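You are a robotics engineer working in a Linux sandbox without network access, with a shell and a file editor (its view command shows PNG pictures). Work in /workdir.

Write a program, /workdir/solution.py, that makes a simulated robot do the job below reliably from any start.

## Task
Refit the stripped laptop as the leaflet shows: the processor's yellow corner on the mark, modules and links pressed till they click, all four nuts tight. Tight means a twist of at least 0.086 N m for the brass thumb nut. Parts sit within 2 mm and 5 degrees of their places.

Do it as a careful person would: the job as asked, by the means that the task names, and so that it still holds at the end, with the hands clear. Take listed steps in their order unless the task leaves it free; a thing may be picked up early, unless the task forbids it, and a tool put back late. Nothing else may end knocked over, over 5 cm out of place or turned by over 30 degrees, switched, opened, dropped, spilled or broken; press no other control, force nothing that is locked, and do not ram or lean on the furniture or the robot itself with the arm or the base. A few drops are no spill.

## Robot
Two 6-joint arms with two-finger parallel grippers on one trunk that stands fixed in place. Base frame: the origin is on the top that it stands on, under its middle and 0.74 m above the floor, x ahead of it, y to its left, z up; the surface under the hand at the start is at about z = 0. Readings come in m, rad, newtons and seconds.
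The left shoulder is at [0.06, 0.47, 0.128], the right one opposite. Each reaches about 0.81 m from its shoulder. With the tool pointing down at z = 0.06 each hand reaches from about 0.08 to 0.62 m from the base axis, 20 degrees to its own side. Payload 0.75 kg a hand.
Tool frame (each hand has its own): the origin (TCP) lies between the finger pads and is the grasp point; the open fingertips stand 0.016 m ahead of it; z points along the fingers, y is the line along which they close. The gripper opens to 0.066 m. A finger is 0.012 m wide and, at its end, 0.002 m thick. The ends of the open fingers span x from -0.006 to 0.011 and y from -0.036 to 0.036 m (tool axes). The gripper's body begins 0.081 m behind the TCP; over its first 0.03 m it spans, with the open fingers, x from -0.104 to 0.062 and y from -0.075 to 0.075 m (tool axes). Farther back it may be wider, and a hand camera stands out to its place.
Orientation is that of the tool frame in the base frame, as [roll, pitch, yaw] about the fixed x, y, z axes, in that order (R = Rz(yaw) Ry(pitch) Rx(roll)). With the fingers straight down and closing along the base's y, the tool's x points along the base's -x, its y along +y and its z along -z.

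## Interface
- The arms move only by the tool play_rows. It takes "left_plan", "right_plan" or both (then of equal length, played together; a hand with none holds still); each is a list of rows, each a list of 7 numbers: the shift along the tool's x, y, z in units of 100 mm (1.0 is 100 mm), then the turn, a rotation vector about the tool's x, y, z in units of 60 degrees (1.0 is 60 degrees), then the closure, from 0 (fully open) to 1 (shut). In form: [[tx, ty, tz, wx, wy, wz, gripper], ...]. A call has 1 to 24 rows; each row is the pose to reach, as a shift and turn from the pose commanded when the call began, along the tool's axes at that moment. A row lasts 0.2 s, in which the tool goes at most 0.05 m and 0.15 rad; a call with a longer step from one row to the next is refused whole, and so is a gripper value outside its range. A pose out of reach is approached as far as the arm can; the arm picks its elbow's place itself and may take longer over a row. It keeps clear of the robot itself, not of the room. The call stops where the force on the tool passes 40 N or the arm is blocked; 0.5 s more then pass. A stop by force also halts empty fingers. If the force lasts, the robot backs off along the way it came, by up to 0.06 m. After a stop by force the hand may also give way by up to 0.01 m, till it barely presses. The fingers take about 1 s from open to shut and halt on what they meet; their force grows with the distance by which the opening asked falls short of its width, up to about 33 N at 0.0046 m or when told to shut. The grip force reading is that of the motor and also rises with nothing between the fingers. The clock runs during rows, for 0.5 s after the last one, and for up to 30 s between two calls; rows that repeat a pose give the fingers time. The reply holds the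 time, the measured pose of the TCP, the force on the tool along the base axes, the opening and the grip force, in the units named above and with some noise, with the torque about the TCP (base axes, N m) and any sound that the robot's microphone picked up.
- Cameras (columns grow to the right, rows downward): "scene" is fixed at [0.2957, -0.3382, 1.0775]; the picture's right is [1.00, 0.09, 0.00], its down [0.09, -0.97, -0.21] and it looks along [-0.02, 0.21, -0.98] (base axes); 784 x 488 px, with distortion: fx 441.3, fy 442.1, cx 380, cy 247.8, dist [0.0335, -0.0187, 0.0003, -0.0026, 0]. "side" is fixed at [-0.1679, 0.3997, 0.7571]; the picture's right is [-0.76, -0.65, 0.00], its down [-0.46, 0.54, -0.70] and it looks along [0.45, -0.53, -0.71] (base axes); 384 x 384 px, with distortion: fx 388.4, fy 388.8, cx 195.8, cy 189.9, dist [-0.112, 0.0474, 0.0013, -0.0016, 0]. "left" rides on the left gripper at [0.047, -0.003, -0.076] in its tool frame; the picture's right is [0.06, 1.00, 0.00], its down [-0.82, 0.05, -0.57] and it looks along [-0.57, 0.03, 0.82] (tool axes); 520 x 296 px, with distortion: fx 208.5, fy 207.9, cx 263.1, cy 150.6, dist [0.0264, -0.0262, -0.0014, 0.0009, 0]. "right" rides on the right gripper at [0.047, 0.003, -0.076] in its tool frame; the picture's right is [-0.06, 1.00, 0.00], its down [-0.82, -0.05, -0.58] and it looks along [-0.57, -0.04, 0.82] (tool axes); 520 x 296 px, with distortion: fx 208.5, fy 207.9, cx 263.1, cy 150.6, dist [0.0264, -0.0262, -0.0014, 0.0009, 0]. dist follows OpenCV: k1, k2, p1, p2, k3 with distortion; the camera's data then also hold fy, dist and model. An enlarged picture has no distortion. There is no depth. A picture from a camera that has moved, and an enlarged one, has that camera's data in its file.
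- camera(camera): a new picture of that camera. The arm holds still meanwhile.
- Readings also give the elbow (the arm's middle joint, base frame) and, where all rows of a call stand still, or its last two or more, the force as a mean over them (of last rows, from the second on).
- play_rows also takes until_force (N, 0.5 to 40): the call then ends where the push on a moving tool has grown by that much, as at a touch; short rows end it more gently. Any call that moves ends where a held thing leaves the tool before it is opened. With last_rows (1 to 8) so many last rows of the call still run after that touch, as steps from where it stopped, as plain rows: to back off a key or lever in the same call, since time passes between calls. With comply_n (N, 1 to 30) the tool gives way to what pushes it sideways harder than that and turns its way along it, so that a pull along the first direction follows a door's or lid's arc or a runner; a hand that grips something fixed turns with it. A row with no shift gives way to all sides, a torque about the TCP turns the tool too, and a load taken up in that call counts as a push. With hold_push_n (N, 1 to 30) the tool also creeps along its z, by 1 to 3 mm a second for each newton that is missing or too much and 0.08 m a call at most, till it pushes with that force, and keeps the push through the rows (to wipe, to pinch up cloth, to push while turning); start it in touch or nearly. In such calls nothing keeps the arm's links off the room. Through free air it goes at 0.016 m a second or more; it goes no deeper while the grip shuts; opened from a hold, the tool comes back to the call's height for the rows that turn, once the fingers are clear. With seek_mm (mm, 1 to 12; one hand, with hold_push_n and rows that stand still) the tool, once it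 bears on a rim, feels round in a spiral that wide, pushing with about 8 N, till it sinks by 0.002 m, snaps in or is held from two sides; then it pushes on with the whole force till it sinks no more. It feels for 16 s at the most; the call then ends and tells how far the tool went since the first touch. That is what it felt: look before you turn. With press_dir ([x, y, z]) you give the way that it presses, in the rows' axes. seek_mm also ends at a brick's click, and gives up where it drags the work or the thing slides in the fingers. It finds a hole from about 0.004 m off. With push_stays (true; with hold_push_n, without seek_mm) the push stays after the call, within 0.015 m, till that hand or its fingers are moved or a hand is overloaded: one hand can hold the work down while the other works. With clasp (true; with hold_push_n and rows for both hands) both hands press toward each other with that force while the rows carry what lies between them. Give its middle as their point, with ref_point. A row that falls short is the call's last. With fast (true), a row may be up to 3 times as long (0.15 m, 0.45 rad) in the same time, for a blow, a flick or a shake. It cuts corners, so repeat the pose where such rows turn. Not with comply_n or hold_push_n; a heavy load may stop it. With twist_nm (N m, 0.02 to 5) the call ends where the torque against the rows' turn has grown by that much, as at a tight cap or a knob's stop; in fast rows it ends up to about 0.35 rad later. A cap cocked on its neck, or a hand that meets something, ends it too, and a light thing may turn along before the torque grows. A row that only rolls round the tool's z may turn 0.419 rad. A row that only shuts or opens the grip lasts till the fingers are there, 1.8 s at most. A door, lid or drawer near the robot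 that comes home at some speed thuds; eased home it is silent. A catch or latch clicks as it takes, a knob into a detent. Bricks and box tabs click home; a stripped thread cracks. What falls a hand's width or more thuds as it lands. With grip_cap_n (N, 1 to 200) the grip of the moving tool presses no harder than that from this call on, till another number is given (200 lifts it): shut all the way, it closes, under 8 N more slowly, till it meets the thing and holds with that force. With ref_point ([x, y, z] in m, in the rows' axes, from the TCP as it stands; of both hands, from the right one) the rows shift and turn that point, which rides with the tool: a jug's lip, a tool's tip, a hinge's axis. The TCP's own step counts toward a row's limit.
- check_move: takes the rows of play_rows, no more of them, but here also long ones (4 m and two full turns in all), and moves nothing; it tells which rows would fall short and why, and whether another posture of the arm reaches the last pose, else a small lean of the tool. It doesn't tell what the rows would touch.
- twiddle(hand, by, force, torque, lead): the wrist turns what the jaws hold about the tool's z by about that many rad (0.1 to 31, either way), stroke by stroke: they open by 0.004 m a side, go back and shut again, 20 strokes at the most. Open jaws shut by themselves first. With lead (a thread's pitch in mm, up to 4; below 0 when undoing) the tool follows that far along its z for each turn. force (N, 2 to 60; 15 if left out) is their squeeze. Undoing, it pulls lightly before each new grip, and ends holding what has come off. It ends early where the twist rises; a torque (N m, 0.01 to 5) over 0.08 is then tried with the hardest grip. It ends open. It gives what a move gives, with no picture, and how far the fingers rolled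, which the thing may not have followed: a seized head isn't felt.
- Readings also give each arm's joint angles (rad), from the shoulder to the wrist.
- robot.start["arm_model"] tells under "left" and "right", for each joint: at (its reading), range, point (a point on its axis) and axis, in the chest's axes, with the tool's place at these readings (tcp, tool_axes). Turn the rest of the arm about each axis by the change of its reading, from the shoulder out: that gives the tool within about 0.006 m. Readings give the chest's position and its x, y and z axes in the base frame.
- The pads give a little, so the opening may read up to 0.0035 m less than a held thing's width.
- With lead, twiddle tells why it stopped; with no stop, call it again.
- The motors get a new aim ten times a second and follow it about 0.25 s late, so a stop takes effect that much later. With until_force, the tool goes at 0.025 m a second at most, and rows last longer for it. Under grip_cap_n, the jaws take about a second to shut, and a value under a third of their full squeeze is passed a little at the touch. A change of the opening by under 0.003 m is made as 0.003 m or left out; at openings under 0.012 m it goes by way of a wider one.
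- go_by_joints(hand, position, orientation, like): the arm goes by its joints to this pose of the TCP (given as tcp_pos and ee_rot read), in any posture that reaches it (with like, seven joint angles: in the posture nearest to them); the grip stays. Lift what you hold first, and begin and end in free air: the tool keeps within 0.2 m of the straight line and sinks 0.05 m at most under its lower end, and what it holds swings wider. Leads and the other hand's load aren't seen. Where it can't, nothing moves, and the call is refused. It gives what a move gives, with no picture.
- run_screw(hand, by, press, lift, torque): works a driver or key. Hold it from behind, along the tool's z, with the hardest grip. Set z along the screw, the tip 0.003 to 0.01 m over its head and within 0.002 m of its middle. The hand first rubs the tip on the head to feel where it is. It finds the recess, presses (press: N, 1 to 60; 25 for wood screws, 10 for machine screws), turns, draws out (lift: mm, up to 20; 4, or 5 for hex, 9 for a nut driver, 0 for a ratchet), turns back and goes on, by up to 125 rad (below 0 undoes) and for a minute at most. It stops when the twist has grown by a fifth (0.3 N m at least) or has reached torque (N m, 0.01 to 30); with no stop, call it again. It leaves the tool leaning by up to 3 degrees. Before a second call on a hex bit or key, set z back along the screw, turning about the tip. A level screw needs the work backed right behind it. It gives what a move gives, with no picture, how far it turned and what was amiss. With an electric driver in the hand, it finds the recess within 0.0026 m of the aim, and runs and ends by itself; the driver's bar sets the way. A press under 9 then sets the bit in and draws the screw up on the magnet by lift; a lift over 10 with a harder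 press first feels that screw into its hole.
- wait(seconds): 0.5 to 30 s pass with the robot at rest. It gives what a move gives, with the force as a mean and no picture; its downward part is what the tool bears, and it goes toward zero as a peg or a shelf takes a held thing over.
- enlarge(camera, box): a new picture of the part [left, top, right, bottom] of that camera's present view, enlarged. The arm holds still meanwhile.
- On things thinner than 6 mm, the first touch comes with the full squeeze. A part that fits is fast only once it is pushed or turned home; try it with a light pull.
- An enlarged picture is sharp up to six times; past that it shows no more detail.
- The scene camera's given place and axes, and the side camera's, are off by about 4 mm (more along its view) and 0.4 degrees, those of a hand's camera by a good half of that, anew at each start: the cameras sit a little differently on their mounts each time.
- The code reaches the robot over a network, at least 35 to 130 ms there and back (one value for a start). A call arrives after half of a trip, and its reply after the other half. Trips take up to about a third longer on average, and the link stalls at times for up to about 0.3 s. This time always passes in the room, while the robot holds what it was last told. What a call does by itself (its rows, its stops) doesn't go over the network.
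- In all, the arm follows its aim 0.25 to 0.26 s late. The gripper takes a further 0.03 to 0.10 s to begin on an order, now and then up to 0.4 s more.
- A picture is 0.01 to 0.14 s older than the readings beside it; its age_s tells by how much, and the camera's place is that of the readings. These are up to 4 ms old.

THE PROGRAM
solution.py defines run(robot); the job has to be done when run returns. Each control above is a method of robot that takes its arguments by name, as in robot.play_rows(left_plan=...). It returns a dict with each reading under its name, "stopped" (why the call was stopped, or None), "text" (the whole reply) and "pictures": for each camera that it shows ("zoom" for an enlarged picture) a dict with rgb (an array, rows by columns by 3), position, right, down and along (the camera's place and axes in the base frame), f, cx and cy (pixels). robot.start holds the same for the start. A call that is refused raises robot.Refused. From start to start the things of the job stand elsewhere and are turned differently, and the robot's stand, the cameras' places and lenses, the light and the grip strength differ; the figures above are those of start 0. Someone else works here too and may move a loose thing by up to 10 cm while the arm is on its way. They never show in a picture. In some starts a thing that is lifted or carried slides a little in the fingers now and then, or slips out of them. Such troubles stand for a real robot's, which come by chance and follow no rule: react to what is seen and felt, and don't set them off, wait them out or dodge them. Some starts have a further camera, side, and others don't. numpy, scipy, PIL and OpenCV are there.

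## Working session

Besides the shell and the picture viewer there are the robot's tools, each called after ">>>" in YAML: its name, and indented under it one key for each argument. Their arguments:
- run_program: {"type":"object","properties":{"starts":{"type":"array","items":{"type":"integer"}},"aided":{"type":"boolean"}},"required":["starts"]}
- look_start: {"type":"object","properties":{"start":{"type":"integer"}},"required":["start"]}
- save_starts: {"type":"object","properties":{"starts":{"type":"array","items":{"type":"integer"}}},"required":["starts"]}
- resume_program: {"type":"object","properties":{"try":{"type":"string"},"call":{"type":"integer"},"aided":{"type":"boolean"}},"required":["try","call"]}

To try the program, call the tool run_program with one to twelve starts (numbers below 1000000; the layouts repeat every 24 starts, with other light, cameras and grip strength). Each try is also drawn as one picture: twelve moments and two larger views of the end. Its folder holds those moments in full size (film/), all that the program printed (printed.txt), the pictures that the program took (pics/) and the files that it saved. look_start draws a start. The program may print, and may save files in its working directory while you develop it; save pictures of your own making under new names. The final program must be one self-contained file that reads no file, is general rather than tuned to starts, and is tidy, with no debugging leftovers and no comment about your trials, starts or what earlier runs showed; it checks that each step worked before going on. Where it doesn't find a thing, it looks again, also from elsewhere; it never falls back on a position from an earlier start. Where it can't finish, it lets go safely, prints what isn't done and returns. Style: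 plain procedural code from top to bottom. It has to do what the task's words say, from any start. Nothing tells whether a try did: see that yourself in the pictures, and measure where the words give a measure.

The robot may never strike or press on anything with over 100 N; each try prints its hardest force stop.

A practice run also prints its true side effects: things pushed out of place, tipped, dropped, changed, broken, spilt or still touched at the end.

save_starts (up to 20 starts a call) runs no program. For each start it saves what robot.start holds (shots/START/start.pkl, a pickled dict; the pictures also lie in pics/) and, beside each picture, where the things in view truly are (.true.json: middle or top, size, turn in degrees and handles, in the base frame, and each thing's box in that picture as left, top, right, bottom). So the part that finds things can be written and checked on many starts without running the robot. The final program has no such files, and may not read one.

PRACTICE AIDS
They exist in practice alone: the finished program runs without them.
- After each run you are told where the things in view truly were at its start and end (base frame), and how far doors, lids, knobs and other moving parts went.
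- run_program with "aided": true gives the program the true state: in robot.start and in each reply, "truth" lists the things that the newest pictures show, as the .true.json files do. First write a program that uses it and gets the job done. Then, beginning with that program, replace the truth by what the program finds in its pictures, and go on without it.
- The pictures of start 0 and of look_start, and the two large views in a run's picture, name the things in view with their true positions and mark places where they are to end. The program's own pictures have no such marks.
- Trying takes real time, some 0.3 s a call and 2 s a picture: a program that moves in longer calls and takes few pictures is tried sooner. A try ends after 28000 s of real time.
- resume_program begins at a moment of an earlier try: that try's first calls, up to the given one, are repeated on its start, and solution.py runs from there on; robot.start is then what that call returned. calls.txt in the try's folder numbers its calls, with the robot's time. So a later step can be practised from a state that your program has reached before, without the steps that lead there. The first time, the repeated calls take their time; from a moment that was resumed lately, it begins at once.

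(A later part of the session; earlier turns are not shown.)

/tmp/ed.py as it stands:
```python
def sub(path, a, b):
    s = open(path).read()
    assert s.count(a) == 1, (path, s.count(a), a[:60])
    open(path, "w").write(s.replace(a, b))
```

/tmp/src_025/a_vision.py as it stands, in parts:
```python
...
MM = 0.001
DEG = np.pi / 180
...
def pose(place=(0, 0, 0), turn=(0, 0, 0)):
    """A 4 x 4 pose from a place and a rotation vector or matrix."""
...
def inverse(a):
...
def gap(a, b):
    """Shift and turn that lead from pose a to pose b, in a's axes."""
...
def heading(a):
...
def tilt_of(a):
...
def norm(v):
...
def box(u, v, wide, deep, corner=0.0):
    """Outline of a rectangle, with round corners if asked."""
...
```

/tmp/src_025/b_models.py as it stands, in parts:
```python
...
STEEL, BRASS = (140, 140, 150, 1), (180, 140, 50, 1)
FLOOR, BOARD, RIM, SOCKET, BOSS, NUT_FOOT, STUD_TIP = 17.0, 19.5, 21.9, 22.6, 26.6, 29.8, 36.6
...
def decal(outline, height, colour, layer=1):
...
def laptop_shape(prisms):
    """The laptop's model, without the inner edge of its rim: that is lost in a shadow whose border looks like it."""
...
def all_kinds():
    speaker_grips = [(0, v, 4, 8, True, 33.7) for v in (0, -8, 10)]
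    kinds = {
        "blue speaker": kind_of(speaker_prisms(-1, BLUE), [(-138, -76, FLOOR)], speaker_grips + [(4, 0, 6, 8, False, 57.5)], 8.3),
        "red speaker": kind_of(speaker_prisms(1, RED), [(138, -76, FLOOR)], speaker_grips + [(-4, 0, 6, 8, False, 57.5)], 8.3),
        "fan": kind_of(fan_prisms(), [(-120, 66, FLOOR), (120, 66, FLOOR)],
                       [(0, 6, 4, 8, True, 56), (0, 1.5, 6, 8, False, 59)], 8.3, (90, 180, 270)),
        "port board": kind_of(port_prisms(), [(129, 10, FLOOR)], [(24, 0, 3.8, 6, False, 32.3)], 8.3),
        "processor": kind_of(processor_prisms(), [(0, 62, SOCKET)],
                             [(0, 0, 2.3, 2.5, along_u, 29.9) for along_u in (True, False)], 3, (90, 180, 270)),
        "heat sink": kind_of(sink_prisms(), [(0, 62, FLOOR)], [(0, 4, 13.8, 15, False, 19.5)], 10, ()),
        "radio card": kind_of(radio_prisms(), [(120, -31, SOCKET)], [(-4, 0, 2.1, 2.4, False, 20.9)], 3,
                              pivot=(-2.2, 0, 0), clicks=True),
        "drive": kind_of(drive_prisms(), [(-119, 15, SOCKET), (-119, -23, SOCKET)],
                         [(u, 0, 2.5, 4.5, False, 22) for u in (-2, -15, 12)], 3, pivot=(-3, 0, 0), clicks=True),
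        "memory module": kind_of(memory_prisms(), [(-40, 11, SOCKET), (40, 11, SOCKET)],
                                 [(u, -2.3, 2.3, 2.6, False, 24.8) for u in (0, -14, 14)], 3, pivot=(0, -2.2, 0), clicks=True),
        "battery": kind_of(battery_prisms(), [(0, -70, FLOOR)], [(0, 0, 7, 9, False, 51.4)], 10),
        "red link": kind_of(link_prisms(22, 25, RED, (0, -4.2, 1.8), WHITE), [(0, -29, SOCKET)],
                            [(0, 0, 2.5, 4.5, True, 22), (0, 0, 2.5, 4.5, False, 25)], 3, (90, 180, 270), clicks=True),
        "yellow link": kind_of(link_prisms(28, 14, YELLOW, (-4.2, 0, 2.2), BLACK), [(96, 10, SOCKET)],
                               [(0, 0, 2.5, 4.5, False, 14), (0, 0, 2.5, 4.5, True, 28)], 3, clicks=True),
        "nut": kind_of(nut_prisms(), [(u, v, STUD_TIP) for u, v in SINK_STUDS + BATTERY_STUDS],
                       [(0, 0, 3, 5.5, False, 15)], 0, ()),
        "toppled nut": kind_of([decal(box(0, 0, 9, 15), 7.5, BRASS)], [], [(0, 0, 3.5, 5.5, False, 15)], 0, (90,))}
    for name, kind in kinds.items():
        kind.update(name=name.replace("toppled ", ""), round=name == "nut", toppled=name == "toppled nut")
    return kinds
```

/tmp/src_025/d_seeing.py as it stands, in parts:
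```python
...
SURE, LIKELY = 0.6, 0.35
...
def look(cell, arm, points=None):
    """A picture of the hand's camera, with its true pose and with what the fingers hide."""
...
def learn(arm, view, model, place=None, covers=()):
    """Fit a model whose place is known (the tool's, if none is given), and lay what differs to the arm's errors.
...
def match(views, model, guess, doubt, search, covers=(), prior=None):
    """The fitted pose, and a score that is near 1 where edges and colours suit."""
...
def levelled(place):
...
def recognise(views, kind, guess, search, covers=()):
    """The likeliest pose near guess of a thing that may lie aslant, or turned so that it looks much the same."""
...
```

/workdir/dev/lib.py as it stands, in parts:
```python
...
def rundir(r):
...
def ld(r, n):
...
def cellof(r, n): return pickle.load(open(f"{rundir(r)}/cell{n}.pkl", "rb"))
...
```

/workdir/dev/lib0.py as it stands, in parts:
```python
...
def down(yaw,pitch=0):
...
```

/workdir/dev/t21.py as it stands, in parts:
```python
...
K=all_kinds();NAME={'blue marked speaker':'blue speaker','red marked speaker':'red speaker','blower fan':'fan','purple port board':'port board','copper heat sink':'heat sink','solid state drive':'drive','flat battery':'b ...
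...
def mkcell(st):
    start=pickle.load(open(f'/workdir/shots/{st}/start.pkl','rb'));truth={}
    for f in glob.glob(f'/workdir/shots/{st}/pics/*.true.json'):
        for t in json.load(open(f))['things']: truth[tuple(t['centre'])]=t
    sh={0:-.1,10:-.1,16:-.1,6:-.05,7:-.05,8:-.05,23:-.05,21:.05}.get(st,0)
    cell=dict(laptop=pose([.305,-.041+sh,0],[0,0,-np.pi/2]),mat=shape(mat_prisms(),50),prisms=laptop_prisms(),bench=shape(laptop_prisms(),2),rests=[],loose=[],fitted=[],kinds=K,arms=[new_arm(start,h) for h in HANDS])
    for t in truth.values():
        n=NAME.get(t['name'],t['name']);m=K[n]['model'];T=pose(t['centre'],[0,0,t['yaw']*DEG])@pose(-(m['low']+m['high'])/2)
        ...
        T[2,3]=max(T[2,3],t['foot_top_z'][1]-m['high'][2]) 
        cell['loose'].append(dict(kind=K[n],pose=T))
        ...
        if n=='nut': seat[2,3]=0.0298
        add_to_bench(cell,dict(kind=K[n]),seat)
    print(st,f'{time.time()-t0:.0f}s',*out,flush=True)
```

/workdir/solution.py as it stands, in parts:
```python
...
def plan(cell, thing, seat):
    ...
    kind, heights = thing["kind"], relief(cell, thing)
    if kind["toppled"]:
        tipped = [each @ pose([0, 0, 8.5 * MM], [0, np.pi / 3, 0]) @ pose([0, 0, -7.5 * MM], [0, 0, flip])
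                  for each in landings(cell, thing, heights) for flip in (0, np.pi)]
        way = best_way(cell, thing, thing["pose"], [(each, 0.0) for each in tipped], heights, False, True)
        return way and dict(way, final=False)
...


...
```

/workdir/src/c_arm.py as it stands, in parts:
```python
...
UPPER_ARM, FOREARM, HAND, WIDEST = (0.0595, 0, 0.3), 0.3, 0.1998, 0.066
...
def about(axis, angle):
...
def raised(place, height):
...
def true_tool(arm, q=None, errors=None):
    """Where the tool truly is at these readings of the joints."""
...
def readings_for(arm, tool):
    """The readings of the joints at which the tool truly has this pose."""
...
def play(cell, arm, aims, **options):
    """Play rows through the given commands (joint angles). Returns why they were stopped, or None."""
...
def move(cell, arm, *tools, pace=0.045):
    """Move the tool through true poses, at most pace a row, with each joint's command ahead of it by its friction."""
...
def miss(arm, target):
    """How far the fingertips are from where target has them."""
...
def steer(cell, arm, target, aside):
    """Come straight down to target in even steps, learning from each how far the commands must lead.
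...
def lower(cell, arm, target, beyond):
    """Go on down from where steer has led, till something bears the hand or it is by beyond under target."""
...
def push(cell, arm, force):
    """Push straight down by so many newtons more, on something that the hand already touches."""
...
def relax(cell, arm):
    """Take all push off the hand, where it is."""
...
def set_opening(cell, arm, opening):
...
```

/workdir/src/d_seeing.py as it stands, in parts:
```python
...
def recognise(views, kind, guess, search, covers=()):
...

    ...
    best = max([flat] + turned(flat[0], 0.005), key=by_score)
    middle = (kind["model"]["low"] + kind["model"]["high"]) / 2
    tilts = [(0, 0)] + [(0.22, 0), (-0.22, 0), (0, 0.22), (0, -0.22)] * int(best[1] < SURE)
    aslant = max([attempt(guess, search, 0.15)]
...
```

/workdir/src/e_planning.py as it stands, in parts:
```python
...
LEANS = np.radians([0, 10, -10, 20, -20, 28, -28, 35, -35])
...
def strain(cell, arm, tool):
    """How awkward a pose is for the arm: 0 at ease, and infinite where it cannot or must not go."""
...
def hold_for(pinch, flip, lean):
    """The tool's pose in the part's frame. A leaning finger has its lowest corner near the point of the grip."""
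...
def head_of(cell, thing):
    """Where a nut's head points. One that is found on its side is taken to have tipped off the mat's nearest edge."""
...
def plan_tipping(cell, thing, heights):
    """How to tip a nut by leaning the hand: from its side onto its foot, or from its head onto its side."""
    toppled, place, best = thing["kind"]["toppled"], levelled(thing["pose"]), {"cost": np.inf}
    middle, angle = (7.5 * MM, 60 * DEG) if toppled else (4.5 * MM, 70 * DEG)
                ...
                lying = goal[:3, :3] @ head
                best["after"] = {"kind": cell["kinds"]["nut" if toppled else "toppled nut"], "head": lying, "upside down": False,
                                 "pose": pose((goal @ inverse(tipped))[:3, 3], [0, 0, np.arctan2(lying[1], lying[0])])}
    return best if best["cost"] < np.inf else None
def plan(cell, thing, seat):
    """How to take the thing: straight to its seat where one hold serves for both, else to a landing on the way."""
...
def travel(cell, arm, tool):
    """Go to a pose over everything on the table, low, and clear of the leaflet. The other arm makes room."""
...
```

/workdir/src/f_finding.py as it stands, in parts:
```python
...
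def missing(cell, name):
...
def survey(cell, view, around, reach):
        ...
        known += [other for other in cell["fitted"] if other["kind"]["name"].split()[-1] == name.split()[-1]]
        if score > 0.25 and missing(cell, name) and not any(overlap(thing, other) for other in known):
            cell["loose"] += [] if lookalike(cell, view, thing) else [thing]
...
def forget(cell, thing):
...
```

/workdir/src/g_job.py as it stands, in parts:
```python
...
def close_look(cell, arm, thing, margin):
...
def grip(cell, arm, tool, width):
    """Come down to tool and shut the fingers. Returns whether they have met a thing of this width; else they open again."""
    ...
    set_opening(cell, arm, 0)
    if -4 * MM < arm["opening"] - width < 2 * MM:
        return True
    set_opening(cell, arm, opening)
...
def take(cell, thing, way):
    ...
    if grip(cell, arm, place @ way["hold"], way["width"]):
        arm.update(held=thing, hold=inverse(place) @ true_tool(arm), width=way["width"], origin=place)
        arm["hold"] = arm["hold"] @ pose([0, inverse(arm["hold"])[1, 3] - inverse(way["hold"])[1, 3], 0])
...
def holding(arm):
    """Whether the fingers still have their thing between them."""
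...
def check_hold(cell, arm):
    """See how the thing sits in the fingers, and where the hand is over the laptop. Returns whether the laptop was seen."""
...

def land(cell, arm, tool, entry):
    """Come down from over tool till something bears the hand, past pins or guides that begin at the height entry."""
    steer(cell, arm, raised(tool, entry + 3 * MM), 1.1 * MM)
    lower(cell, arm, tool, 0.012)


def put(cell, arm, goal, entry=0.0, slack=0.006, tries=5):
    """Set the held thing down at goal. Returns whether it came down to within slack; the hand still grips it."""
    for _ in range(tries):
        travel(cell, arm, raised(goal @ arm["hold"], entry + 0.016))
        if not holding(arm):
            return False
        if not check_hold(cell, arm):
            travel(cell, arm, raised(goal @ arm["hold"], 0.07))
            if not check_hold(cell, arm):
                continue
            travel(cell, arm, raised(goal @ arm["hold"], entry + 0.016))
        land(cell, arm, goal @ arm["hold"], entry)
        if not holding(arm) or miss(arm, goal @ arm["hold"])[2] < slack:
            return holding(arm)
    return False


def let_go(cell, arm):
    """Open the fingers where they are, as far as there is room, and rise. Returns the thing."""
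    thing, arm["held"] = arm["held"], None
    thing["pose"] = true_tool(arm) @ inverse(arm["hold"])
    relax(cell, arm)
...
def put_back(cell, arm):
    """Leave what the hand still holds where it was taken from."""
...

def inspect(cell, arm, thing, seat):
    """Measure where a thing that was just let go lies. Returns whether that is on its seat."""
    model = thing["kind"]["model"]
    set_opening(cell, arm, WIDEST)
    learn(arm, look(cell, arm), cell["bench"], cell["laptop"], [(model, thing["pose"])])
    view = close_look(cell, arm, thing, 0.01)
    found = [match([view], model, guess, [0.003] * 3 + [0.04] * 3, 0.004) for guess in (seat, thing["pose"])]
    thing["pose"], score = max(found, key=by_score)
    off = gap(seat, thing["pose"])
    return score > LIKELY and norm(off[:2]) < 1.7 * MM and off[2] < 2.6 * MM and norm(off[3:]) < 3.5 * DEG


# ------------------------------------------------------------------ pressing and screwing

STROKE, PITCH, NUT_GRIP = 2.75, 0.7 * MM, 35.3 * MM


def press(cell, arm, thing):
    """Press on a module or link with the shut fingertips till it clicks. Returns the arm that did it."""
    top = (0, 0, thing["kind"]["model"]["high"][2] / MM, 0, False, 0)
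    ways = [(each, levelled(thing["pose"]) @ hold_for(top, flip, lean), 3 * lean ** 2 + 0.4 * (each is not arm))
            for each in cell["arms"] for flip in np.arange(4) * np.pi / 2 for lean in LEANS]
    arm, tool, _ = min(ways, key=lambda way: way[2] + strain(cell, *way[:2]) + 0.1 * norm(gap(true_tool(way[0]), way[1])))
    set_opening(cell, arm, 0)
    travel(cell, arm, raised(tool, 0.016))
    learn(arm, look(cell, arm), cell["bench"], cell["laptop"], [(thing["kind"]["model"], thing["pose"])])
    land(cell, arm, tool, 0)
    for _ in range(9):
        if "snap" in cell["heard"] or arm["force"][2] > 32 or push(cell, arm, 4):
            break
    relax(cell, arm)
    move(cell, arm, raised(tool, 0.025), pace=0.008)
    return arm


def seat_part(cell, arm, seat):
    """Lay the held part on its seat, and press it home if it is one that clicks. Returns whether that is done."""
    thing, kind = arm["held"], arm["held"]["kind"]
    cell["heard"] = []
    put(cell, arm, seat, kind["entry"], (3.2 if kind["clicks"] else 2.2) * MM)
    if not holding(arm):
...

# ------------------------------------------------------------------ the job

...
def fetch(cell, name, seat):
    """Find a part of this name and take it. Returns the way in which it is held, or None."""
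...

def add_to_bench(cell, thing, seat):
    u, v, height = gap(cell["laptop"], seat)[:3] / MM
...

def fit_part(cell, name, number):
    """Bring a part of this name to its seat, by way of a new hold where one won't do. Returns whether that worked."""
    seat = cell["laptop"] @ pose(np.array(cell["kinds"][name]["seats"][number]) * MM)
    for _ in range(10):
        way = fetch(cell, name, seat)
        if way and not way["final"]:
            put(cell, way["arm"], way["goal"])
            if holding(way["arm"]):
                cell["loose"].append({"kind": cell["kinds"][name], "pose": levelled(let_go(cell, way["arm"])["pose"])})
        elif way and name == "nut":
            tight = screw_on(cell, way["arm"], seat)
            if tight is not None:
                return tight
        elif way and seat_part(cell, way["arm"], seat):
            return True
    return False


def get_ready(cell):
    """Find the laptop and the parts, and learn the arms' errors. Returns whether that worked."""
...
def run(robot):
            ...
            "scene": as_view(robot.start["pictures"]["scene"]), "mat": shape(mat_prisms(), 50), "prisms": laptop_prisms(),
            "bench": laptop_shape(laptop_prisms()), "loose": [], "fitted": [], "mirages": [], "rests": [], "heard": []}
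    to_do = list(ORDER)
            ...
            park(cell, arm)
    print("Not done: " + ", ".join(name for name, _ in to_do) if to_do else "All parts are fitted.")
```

```bash
cd /workdir; cat > /tmp/e.py <<'E'
exec(open("/tmp/ed.py").read())
B="src/b_models.py"; D="src/d_seeing.py"; P="src/e_planning.py"; F="src/f_finding.py"; G="src/g_job.py"
sub(F, "if score > 0.25 and missing(cell, name)", "if score > LIKELY and missing(cell, name)")
sub(B, "[decal(box(0, 0, 9, 15), 7.5, BRASS)], [], [(0, 0, 3.5, 5.5, False, 15)]", "[decal(box(0, 0, 9.5, 15.4), 7.5, BRASS)], [], [(0, 0, 5, 7, False, 15)]")
sub(D, '''    middle = (kind["model"]["low"] + kind["model"]["high"]) / 2
    tilts''', '''    if kind["toppled"]:
        return best
    middle = (kind["model"]["low"] + kind["model"]["high"]) / 2
    tilts''')
s = open(G).read()
a, b = s.index("def land("), s.index("def let_go(")
s = s[:a] + '''def land(cell, arm, tool, entry):
    """Come down from over tool till something bears the hand, past pins or guides that begin at the height entry."""
    steer(cell, arm, raised(tool, entry + 3 * MM), 1.1 * MM)
    lower(cell, arm, tool, 0.012)


def put(cell, arm, goal, entry=0.0, slack=0.006, attempts=range(8)):
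    """Set the held thing down at goal, in later attempts a little to one side or another.

    Returns whether it came down to within slack; the hand still grips it."""
    for attempt in attempts:
        travel(cell, arm, raised(goal @ arm["hold"], entry + 0.016))
        if not holding(arm):
            return False
        if not check_hold(cell, arm):
            travel(cell, arm, raised(goal @ arm["hold"], 0.07))
            if not check_hold(cell, arm):
                continue
            travel(cell, arm, raised(goal @ arm["hold"], entry + 0.016))
        aside = about(2, 2.4 * attempt)[:3, 0] * 0.8 * MM * (attempt > 1)
        land(cell, arm, pose(aside) @ goal @ arm["hold"], entry)
        if not holding(arm) or miss(arm, goal @ arm["hold"])[2] < slack:
            return holding(arm)
    return False


''' + s[b:]
a, b = s.index("def inspect("), s.index("# ------------------------------------------------------------------ the job")
s = s[:a] + '''def inspect(cell, arm, thing, seat):
    """Measure how a thing that was just let go lies: how far beside and above its seat, how much turned and tilted."""
    model = thing["kind"]["model"]
    set_opening(cell, arm, WIDEST)
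    learn(arm, look(cell, arm), cell["bench"], cell["laptop"], [(model, thing["pose"])])
    view = close_look(cell, arm, thing, 0.01)
    found = [match([view], model, guess, [0.003] * 3 + [0.04] * 3, 0.004) for guess in (seat, thing["pose"])]
    thing["pose"], score = max(found, key=by_score)
    off = gap(seat, thing["pose"])
    return np.array([norm(off[:2]), off[2], abs(off[5]), norm(off[3:5])]) if score > LIKELY else np.full(4, np.inf)


# ------------------------------------------------------------------ pressing and screwing

SEATED, IN_SOCKET = (1.7 * MM, 2.6 * MM, 3.5 * DEG, 3.5 * DEG), (1.0 * MM, 4 * MM, 3 * DEG, 7 * DEG)
STROKE, PITCH, NUT_GRIP = 2.75, 0.7 * MM, 35.3 * MM
# The wrist reads about 0.035 N m of its own friction beside the nut's twist, which grows by TWIST_RATE a radian.
TWIST_RATE, TIGHT = 0.2, 0.145


def press(cell, arm, thing, seat):
    """Press on the middle of a module or link with the shut fingertips till it clicks. Returns the arm that did it."""
    top = (0, 0, thing["kind"]["model"]["high"][2] / MM, 0, False, 0)
    ways = [(each, seat @ hold_for(top, flip, lean), 3 * lean ** 2 + 0.4 * (each is not arm))
            for each in cell["arms"] for flip in np.arange(4) * np.pi / 2 for lean in LEANS]
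    arm, tool, _ = min(ways, key=lambda way: way[2] + strain(cell, *way[:2]) + 0.1 * norm(gap(true_tool(way[0]), way[1])))
    set_opening(cell, arm, 0)
    for slack in (1.3, 1.3, 1.6, 2, 2.5):
        travel(cell, arm, raised(tool, 0.018))
        learn(arm, look(cell, arm), cell["bench"], cell["laptop"], [(thing["kind"]["model"], thing["pose"])])
        land(cell, arm, tool, 1 * MM)
        if norm(miss(arm, tool)[:2]) < slack * MM:
            break
    for _ in range(9):
        if "snap" in cell["heard"] or arm["force"][2] > 29 or push(cell, arm, 4):
            break
    relax(cell, arm)
    move(cell, arm, raised(tool, 0.025), pace=0.008)
    return arm


def seat_part(cell, arm, seat):
    """Lay the held part on its seat, and press it home if it is one that clicks. Returns whether it is there to stay."""
    thing, kind = arm["held"], arm["held"]["kind"]
    cell["heard"] = []
    put(cell, arm, seat, kind["entry"], (3.2 if kind["clicks"] else 2.2) * MM)
    if not holding(arm):
        return False
    off = inspect(cell, arm, let_go(cell, arm), seat)
    for _ in range(2):
        if kind["clicks"] and "snap" not in cell["heard"] and all(off < IN_SOCKET):
            arm = press(cell, arm, thing, seat)
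            off = inspect(cell, arm, thing, seat)
    done = "snap" in cell["heard"] if kind["clicks"] else all(off < SEATED)
    settle(cell, thing, seat, done, None if all(off < SEATED) else "true in its socket")
    return done


def settle(cell, thing, seat, fitted, doubt):
    """Count a thing among the fitted ones, noting what about it is in doubt, or among the loose ones again."""
    if not fitted:
        cell["loose"].append(thing)
        return
    u, v, height = gap(cell["laptop"], seat)[:3] / MM
    cell["prisms"] += [(outline + [u, v], foot + height, top + height, colour) for outline, foot, top, colour in thing["kind"]["prisms"]]
    cell["bench"] = laptop_shape(cell["prisms"])
    cell["fitted"].append(thing)
    cell["doubts"] += [f"a {thing['kind']['name']} may not be {doubt}"] if doubt else []


def screwed(seat, turn):
    """The motion of a nut that is turned down by this angle on the stud at seat."""
    return pose(seat[:3, 3] - [0, 0, PITCH * turn / (2 * np.pi)], [0, 0, -turn]) @ pose(-seat[:3, 3])


def wound_to(arm, seat, tool, wrist):
    """The tool's pose, turned about the stud so that the last joint has this angle."""
    return pose(seat[:3, 3], [0, 0, readings_for(arm, tool)[5] - wrist]) @ pose(-seat[:3, 3]) @ tool


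def stroke(cell, arm, seat, angle, **options):
    """Turn the held nut down its stud by this angle. Returns why that was stopped, or None."""
    start, turns = true_tool(arm), np.linspace(0, angle, int(abs(angle) / 0.135) + 2)[1:]
    return play(cell, arm, [readings_for(arm, screwed(seat, turn) @ start) + arm["lead"] for turn in turns], **options)


def withstands_pull(cell, arm):
    """Whether a light pull leaves the hand where it is; else it has risen by some millimetres."""
    start = true_tool(arm)
    for _ in range(16):
        if miss(arm, start)[2] > 4 * MM or push(cell, arm, -2.5):
            break
        if arm["force"][2] < -6.5:
            return not relax(cell, arm)
    return False


def thread_on(cell, arm, seat):
    """Set the held nut on its stud and give it a first turn. Returns whether the thread has taken.

    A nut that slides all the way down the stud is upside down."""
    for attempt in range(9):
        goal = wound_to(arm, seat, seat @ arm["hold"], -STROKE) @ inverse(arm["hold"])
        if put(cell, arm, goal, attempts=[attempt]) and miss(arm, goal @ arm["hold"])[2] > -6 * MM:
            stroke(cell, arm, seat, STROKE - arm["q"][5])
        if holding(arm) and miss(arm, goal @ arm["hold"])[2] < -6 * MM:
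            arm["held"]["upside down"] = True
            relax(cell, arm)
            move(cell, arm, raised(true_tool(arm), 0.02), pace=0.004)
            return False
        if not holding(arm) or withstands_pull(cell, arm):
            return holding(arm)
    return False


def grip_anew(cell, arm, seat, wrist):
    """Let go of the nut, wind the wrist back over it and take it by its upper part. Returns whether it is held."""
    tool = wound_to(arm, seat, pose([*seat[:2, 3], NUT_GRIP]) @ hold_for((0, 0, 0, 0, False, 0), 0, 0), wrist)
    relax(cell, arm)
    set_opening(cell, arm, arm["width"] + 8.5 * MM)
    for attempt in range(5):
        move(cell, arm, raised(true_tool(arm), 0.015), raised(tool, 0.016))
        if attempt:
            learn(arm, look(cell, arm), cell["bench"], cell["laptop"])
        if grip(cell, arm, tool, arm["width"]):
            return True
    return False


def wring(cell, arm, seat):
    """Ease a nut back and turn it on again in small steps, as much farther as its twist falls short.

    Returns whether it was tight both on the way and at the end, which a mere snag is not, and the highest twist."""
    step, twists, running = 0.045, [0.0], 0.0
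    stroke(cell, arm, seat, -9 * step)
    for count in range(1, 29):
        if arm["q"][5] > STROKE + 0.2 or stroke(cell, arm, seat, step):
            break
        twists.append(arm["twist"])
        running = np.mean(twists[:7][-5:]) + 5 * step * TWIST_RATE
        if count > 9 + max(TIGHT + 0.035 - running, 0) / (step * TWIST_RATE) and np.mean(twists[-3:]) > TIGHT:
            return running > TIGHT, max(twists)
    return False, max(twists)


def tighten(cell, arm, seat):
    """Turn the nut down, stroke by stroke, and wring it once it meets its seat. Returns whether it is tight."""
    met = False
    for _ in range(22):
        if not (met and -2.55 < arm["q"][5] < 1.5) and not grip_anew(cell, arm, seat, -1.0 if met else -STROKE):
            return False
        if met:
            tight, highest = wring(cell, arm, seat)
            if tight:
                return True
            met = highest > 0.11
        else:
            met = stroke(cell, arm, seat, STROKE - arm["q"][5], twist_nm=0.08)
    return False


def screw_on(cell, arm, seat):
    """Screw the held nut down on its stud. Returns whether it has gone on."""
    thing = arm["held"]
    if not thread_on(cell, arm, seat):
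        put_back(cell, arm)
        return False
    tight = tighten(cell, arm, seat)
    seat = pose([*seat[:2, 3], NUT_FOOT * MM], seat[:3, :3])
    arm.update(held=thing, hold=inverse(seat) @ true_tool(arm))
    on_stud = inspect(cell, arm, let_go(cell, arm), seat)[0] < 3 * MM or tight
    settle(cell, thing, seat, on_stud, None if tight else "tight")
    return on_stud


''' + s[b:]
a, b = s.index("def add_to_bench("), s.index("def get_ready(")
s = s[:a] + '''def fit_part(cell, name, number):
    """Bring a part of this name to its seat, by way of a new hold where one won't do. Returns whether that worked."""
    seat = cell["laptop"] @ pose(np.array(cell["kinds"][name]["seats"][number]) * MM)
    for _ in range(14):
        way = fetch(cell, name, seat)
        if way and not way["final"]:
            put(cell, way["arm"], way["goal"])
            if holding(way["arm"]):
                thing = let_go(cell, way["arm"])
                cell["loose"].append({"kind": thing["kind"], "pose": levelled(thing["pose"]), **way.get("after", {})})
        elif way and (screw_on if name == "nut" else seat_part)(cell, way["arm"], seat):
            return True
    return False


''' + s[b:]
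open(G, "w").write(s)
sub(G, "< 2 * MM:\n        return True", "< 0.27 * width:\n        return True")
sub(G, 'width=way["width"], origin=place)', 'width=arm["opening"] + 1.2 * MM, origin=place)')
sub(G, '''"rests": [], "heard": []}''', '''"rests": [], "heard": [],
            "doubts": []}''')
sub(G, '''    print("Not done: " + ", ".join(name for name, _ in to_do) if to_do else "All parts are fitted.")''',
'''    left = cell["doubts"] + [f"a {name} is not fitted" for name, _ in to_do]
    print("Not done: " + "; ".join(left) if left else "All parts are fitted.")''')
sub(P, '''"head": lying, "upside down": False,
''', '''"head": lying,
''')
sub(P, 'toppled, place, best = thing["kind"]["toppled"], levelled(thing["pose"]), {"cost": np.inf}', 'toppled, place, best = thing["kind"]["toppled"], thing["pose"], {"cost": np.inf}')
E
python /tmp/e.py; sed -i 's/add_to_bench(cell,dict(kind=K\[n\]),seat)/settle(cell,dict(kind=K[n]),seat,True,None)/; s/rests=\[\],loose/doubts=[],rests=[],loose/' dev/t21.py
cat > dev/t62.py <<'E'
exec(open("/workdir/dev/t21.py").read().split("if __name__")[0])
for r,c,ns in [("25:2",652,(105,106)),("25:9",391,(90,91,93,94))]:
    cell=cellof(r,glob.glob(rundir(r)+f"/cell{c}.pkl") and c)
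    for n in ns:
        d=ld(r,n); T,s=recognise([d["view"]],K["toppled nut"],d["T"],0.012); L=inverse(cell["laptop"])@T
        print(r,n,L[:3,3]/MM,heading(L)/DEG,round(s,2))
for st in (2,9):
    cell=mkcell(st); th=[t for t in cell["loose"] if t["kind"]["toppled"]][0]; seat=cell['laptop']@pose(np.array([33,46,36.6])*MM)
    for leg in range(5):
        t0=time.time(); w=plan(cell,th,seat); L=inverse(cell["laptop"])@w["goal"]
        print(st,w["arm"]["hand"],round(w["lean"]/DEG),round(w["cost"],1),w["final"],w["hold"][:3,3]/MM,L[:3,3]/MM,round(tilt_of(L)/DEG),"head",head_of(cell,th),w.get("after",{}).get("head"),round(time.time()-t0,1))
        if w["final"]: th["upside down"]=True
        else:
            a=w.get("after",{"pose":w["goal"]}); forget(cell,th); th={"kind":th["kind"],**a}; cell["loose"].append(th)
E
python dev/t62.py
```

```text
25:2 105 [-252.8 -128.8   -0.8] 87.84823184317037 0.62
25:2 106 [-252.4 -128.5    0.5] 87.75249612640654 0.57
25:9 90 [-193.1 -126.8    2.8] 88.30138121072346 0.57
25:9 91 [-192.4 -127.1    2.9] 88.81247124518976 0.43
25:9 93 [-191.8 -127.     4.4] 89.40421171282865 0.47
25:9 94 [-193.1 -126.6    0.9] 88.69942032079575 0.59Traceback (most recent call last):
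  File "/workdir/dev/t62.py", line 10, in <module>
    t0=time.time(); w=plan(cell,th,seat); L=inverse(cell["laptop"])@w["goal"]
                                                                    ~^^^^^^^^
TypeError: 'NoneType' object is not subscriptable
```

```bash
cd /workdir && ls && wc -l src/*.py && cat src/e_planning.py
```

```text
__pycache__
dbg.sh
dev
mk.sh
pics
runs
shots
solution.py
src
start0
tab.py
  334 src/a_vision.py
  181 src/b_models.py
  214 src/c_arm.py
  163 src/d_seeing.py
  239 src/e_planning.py
  116 src/f_finding.py
  371 src/g_job.py
 1618 total


# ------------------------------------------------------------------ choosing how to hold things and where to go

LEANS = np.radians([0, 10, -10, 20, -20, 28, -28, 35, -35])
SAFE_HEIGHT, PARKS = 0.052, (0.02, -0.17)


def relief(cell, without=None):
    """The height in mm of all that is known to lie about, on a millimetre grid round the laptop."""
    standing = [(cell["mat"], cell["laptop"]), (cell["bench"], cell["laptop"])] + cell["rests"]
    standing += [(thing["kind"]["model"], thing["pose"]) for thing in cell["loose"] if thing is not without]
    tops = []
    for model, place in standing:
        points = carry(inverse(cell["laptop"]) @ place, model["walls"][:, 0]) / MM
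        tops += [points[first:last] for first, last in model["runs"]]
    heights = np.zeros((1500, 1500), np.uint8)
    for top in sorted(tops, key=lambda top: top[:, 2].max()):
        fill(heights, top[None, :, :2] + 750, round(top[:, 2].max()))
    return cv2.dilate(heights, np.ones((3, 3), np.uint8))


def clearance(cell, heights, points):
    """How far the points are above what lies under them."""
    points = carry(inverse(cell["laptop"]), points)
    column, row = np.clip(points[:, :2] / MM + 750.5, 0, 1499).astype(int).T
    return points[:, 2] - heights[row, column] * MM


def both_fingers(tool, opening):
    right = FINGERTIP + [0, opening / 2, 0]
    return carry(tool, np.r_[right, right * [1, -1, 1]])


def room_behind(cell, points):
    """How far the points are from the leaflet, which leans back behind the mat, and from the walls round the table."""
    u, v, z = carry(inverse(cell["laptop"]), points).T
    leaflet = np.maximum(0.87 * (0.218 + 0.57 * z - v), np.maximum(np.abs(u) - 0.255, z - 0.28))
    return min(leaflet.min(), 0.41 - v.max(), 0.62 - u.max())


def strain(cell, arm, tool):
    """How awkward a pose is for the arm: 0 at ease, and infinite where it cannot or must not go."""
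    q, body = readings_for(arm, tool), carry(tool, GRIPPER_BODY)
    margins = np.array([(q[2] - 0.62) / 0.45, (3.0 - q[2]) / 0.2, (1.17 - q[1]) / 0.08,
                        (76 * DEG + arm["side"] * q[0]) / (7 * DEG), (2.3 - abs(q[3])) / 0.8,
                        (q[4] - 0.35) / 0.4, (2.15 - q[4]) / 0.12, (2.9 - abs(q[5])) / 0.5,
                        (norm(tool[:2, 3] - arm["shoulder"][:2]) - 0.115) / 0.09,
                        (np.linalg.norm(body[:, :2], axis=1).min() - 0.04) / 0.04,
                        (room_behind(cell, body) - 0.008) / 0.02])
    return np.inf if margins.min() < 0 else float((np.maximum(1 - margins, 0) ** 2).sum())


def hold_for(pinch, flip, lean):
    """The tool's pose in the part's frame. A leaning finger has its lowest corner near the point of the grip."""
    u, v, tip, _, along_u, _ = pinch
    slant = np.clip(lean / (20 * DEG), -1, 1)
    tip += (5.1 - 4.1 * abs(slant)) * abs(np.sin(lean))
    facing = pose(np.array([u, v, tip]) * MM, [0, 0, flip + along_u * np.pi / 2])
    return facing @ DOWN @ about(1, lean) @ pose(np.array([4.1 * slant - 2.4, 0, -16]) * MM)


def roomiest(cell, heights, tool, width, spares):
    """The widest of the openings that lets the fingertips in as low as any, and how far they are from touching."""
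    openings = [min(width + spare * MM, WIDEST) for spare in spares]
    rooms = [min(clearance(cell, heights, both_fingers(tool, (each + width) / 2)).min(),
                 clearance(cell, heights, both_fingers(tool, each)).min(), 0.002) for each in openings]
    best = int(np.argmax(np.array(rooms) > max(rooms) - 0.3 * MM))
    return openings[best], rooms[best]


def cost_at(cell, arm, heights, place, hold, width):
    """What speaks against having the part at place in this hold, with the opening that suits there."""
    tool = place @ hold
    cost = strain(cell, arm, tool) + strain(cell, arm, raised(tool, 0.03))
    if cost == np.inf or clearance(cell, heights, carry(tool, GRIPPER_BODY[:-1])).min() < 0.008:
        return np.inf, WIDEST, 0.0
    opening, room = roomiest(cell, heights, tool, width, (16, 11, 7))
    return cost + 40 * max(0.0, width + 0.011 - opening), opening, room


def ways_to_take(cell, thing, place, heights):
    """Every hold in which a hand can take the thing from this place, the easiest first."""
    kind, ways = thing["kind"], []
    flips = np.arange(0, 360, 15 if kind["round"] else 180) * DEG
    for arm in cell["arms"]:
        for rank, pinch in enumerate(kind["grips"]):
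            for lean in LEANS:
                for flip in flips:
                    hold, width = hold_for(pinch, flip, lean), pinch[5] * MM
                    cost, opening, room = cost_at(cell, arm, heights, place, hold, width)
                    if cost < np.inf:
                        lift = np.clip(1.2 * MM - room, 0, (pinch[3] - pinch[2]) * MM)
                        cost += 0.3 * rank + 2 * lean ** 2 - 0.3 * lean + 150 * lift + 1000 * max(0.0, -room - lift)
                        ways.append({"arm": arm, "hold": raised(hold, lift), "width": width, "opening": opening,
                                     "lean": lean, "cost": cost + 0.15 * np.abs(readings_for(arm, place @ hold) - arm["q"]).max()})
    return sorted(ways, key=lambda way: way["cost"])


def best_goal(cell, way, goals, heights):
    """Of the (pose, cost) goals, the one that is best reached in this hold: its whole cost and its pose."""
    best = np.inf, None
    for goal, extra in goals:
        if extra < best[0]:
            cost, _, room = cost_at(cell, way["arm"], heights, goal, way["hold"], way["width"])
            cost += extra + 1500 * max(0.0, -room - 1.5 * MM)
            best = (cost, goal) if cost < best[0] else best
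    return best


def best_way(cell, thing, place, goals, heights, upright=False, checked=False):
    """The easiest way to bring the thing from place to one of the goals in one hold, or None."""
    best = {"cost": np.inf}
    ways = [way for way in ways_to_take(cell, thing, place, heights) if not upright or way["lean"] == 0]
    for way in ways[:40]:
        if way["cost"] < best["cost"]:
            cost, goal = best_goal(cell, way, goals, heights)
            if way["cost"] + cost < best["cost"] and (not checked or can_reach(cell, way["arm"], place @ way["hold"])):
                best = dict(way, cost=way["cost"] + cost, goal=goal)
    return best if best["cost"] < np.inf else None


def can_reach(cell, arm, tool):
    """Ask the robot whether the arm gets to this pose without meeting its own body."""
    way = [tool_at(arm, arm["q"])]
    for stage in (raised(tool, 0.06), tool):
        q = way_between(arm, joints_at(arm, way[-1]), readings_for(arm, stage))
        way += [tool_at(arm, q[k]) for k in np.linspace(0, len(q) - 1, 6).astype(int)[1:]]
    rows = [row_between(tool_at(arm, arm["q"] + arm["lead"]), each, arm["closure"]) for each in way[1:]]
    answer = cell["robot"].check_move(**{arm["hand"] + "_plan": rows})
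    short = "".join(str(why) for key, why in answer.items() if "fall short" in key)
    return not ("robot's body" in short and str(len(rows)) in short.split("(")[0])


def spun(kind, place):
    """The poses that are as good as place: for a round thing, any turn of it."""
    return [place @ about(2, turn) for turn in np.arange(0, 360, 20 if kind["round"] else 360) * DEG]


def landings(cell, thing, heights):
    """Places in the battery's bay, or on the battery once that is in, where the thing can be set down for a new hold."""
    kind, places = thing["kind"], []
    for u in (0, -35, 35, -65, 65):
        for turn in np.arange(0, 1 if kind["round"] and not thing.get("upside down") else 360, 45) * DEG:
            place = cell["laptop"] @ pose([u * MM, -70 * MM, 0], [0, 0, turn])
            under = -clearance(cell, heights, carry(place, kind["model"]["points"] * [1.3, 1.15, 0]))
            if np.ptp(under) < 0.5 * MM:
                places.append(raised(place, under.max()))
    return places


def head_of(cell, thing):
    """Where a nut's head points. One that is found on its side is taken to have tipped off the mat's nearest edge."""
    if not thing["kind"]["toppled"]:
        return -thing["pose"][:3, 2]
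    on_mat = gap(cell["laptop"], thing["pose"])[:3] - (cell["mat"]["high"] + cell["mat"]["low"]) / 2
    outward = cell["laptop"][:3, :2] @ (on_mat / (cell["mat"]["high"] - cell["mat"]["low"]))[:2] ** 5
    return thing["pose"][:3, 0] * np.copysign(1, thing["pose"][:3, 0] @ thing.get("head", outward))


def plan_tipping(cell, thing, heights):
    """How to tip a nut by leaning the hand: from its side onto its foot, or from its head onto its side."""
    toppled, place, best = thing["kind"]["toppled"], thing["pose"], {"cost": np.inf}
    middle, angle = (7.5 * MM, 60 * DEG) if toppled else (4.5 * MM, 70 * DEG)
    head, spots = place[:3, :3].T @ head_of(cell, thing), landings(cell, thing, heights)
    for way in ways_to_take(cell, thing, place, heights):
        tipped = pose([0, 0, 8.6 * MM], -np.sign(way["lean"]) * angle * way["hold"][:3, 1]) @ pose([0, 0, -middle])
        if way["cost"] < best["cost"] and abs(way["lean"]) > 0.45 * angle and (tipped[2, :3] @ head > 0 or not toppled):
            cost, goal = best_goal(cell, way, [(each @ tipped, 0.0) for each in spots], heights)
            if way["cost"] + cost < best["cost"] and can_reach(cell, way["arm"], place @ way["hold"]):
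                best = dict(way, cost=way["cost"] + cost, goal=goal, final=False)
                lying = goal[:3, :3] @ head
                best["after"] = {"kind": cell["kinds"]["nut" if toppled else "toppled nut"], "head": lying,
                                 "pose": pose((goal @ inverse(tipped))[:3, 3], [0, 0, np.arctan2(lying[1], lying[0])])}
    return best if best["cost"] < np.inf else None


def plan(cell, thing, seat):
    """How to take the thing: straight to its seat where one hold serves for both, else to a landing on the way."""
    kind, heights = thing["kind"], relief(cell, thing)
    if kind["toppled"] or thing.get("upside down"):
        return plan_tipping(cell, thing, heights)
    seats = [(each, 0.0) for each in spun(kind, seat)]
    direct = best_way(cell, thing, thing["pose"], seats, heights, kind["round"], True)
    if direct and direct["cost"] < 3.5:
        return dict(direct, final=True)
    stages = []
    for place in landings(cell, thing, heights):
        onward = best_way(cell, thing, place, seats, heights, kind["round"])
        if onward:
            stages += [(each, onward["cost"] + 2.5) for each in spun(kind, place)]
    relay = best_way(cell, thing, thing["pose"], sorted(stages, key=by_score), heights, False, True)
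    if direct and (not relay or direct["cost"] < relay["cost"]):
        return dict(direct, final=True)
    return relay and dict(relay, final=False)


def outline_of(arm, tool):
    """Points of the gripper and of what it holds."""
    held = [corners(arm["held"]["kind"]["model"], tool @ inverse(arm["hold"]))] if arm["held"] else []
    return np.vstack([carry(tool, GRIPPER_BODY), both_fingers(tool, arm["opening"])] + held)


def travel(cell, arm, tool):
    """Go to a pose over everything on the table, low, and clear of the leaflet. The other arm makes room."""
    for other in cell["arms"]:
        if other["adrift"] if other is arm else other["busy"]:
            park(cell, other)
    arm["busy"] = True
    here = true_tool(arm)
    if norm(gap(here, tool)[:3]) < 0.045 and norm((tool - here)[:2, 3]) < 0.022 and norm(gap(here, tool)[3:]) < 0.3:
        return move(cell, arm, tool, pace=0.015)
    routes = []
    for radius in (1.0, 0.44, 0.36):
        stops = [raised(end, max(0.0, SAFE_HEIGHT - outline_of(arm, end)[:, 2].min())) for end in (here, tool)]
        for k, end in enumerate(stops[:]):
            out = np.r_[end[:2, 3] - arm["shoulder"][:2], 0]
            stops.insert(k + 1, pose(-out * max(0.0, 1 - radius / norm(out))) @ end)
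        joints = [readings_for(arm, stop) for stop in stops]
        passed = [outline_of(arm, true_tool(arm, q)) for a, b in zip(joints, joints[1:]) for q in way_between(arm, a, b)[::3]]
        extra = max(0.0, SAFE_HEIGHT - np.vstack(passed)[:, 2].min())
        routes.append(([raised(stop, extra) for stop in stops], min(room_behind(cell, np.vstack(passed)), 0.015)))
        if routes[-1][1] >= 0.015:
            break
    stops = max(routes, key=by_score)[0]
    return move(cell, arm, *stops) or move(cell, arm, tool, pace=0.015)


def park(cell, arm, outward=PARKS[0]):
    """Put the arm aside, out of the scene camera's and the other arm's way, with its command set to its readings."""
    place = pose(arm["shoulder"] + [0.17, arm["side"] * outward, 0.12], [0, 0, np.arctan2(arm["side"] * outward, 0.17)])
    here = true_tool(arm)
    move(cell, arm, raised(here, max(0.0, 0.1 - here[2, 3])), place @ DOWN)
    arm["busy"] = outward < 0
    here = tool_at(arm, arm["q"])
    with suppress(cell["robot"].Refused):
        take_readings(arm, cell["robot"].go_by_joints(hand=arm["hand"], position=here[:3, 3].tolist(),
                                                     orientation=Rotation.from_matrix(here[:3, :3]).as_euler("xyz").tolist()))
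        arm.update(lead=np.zeros(6), adrift=False)
```

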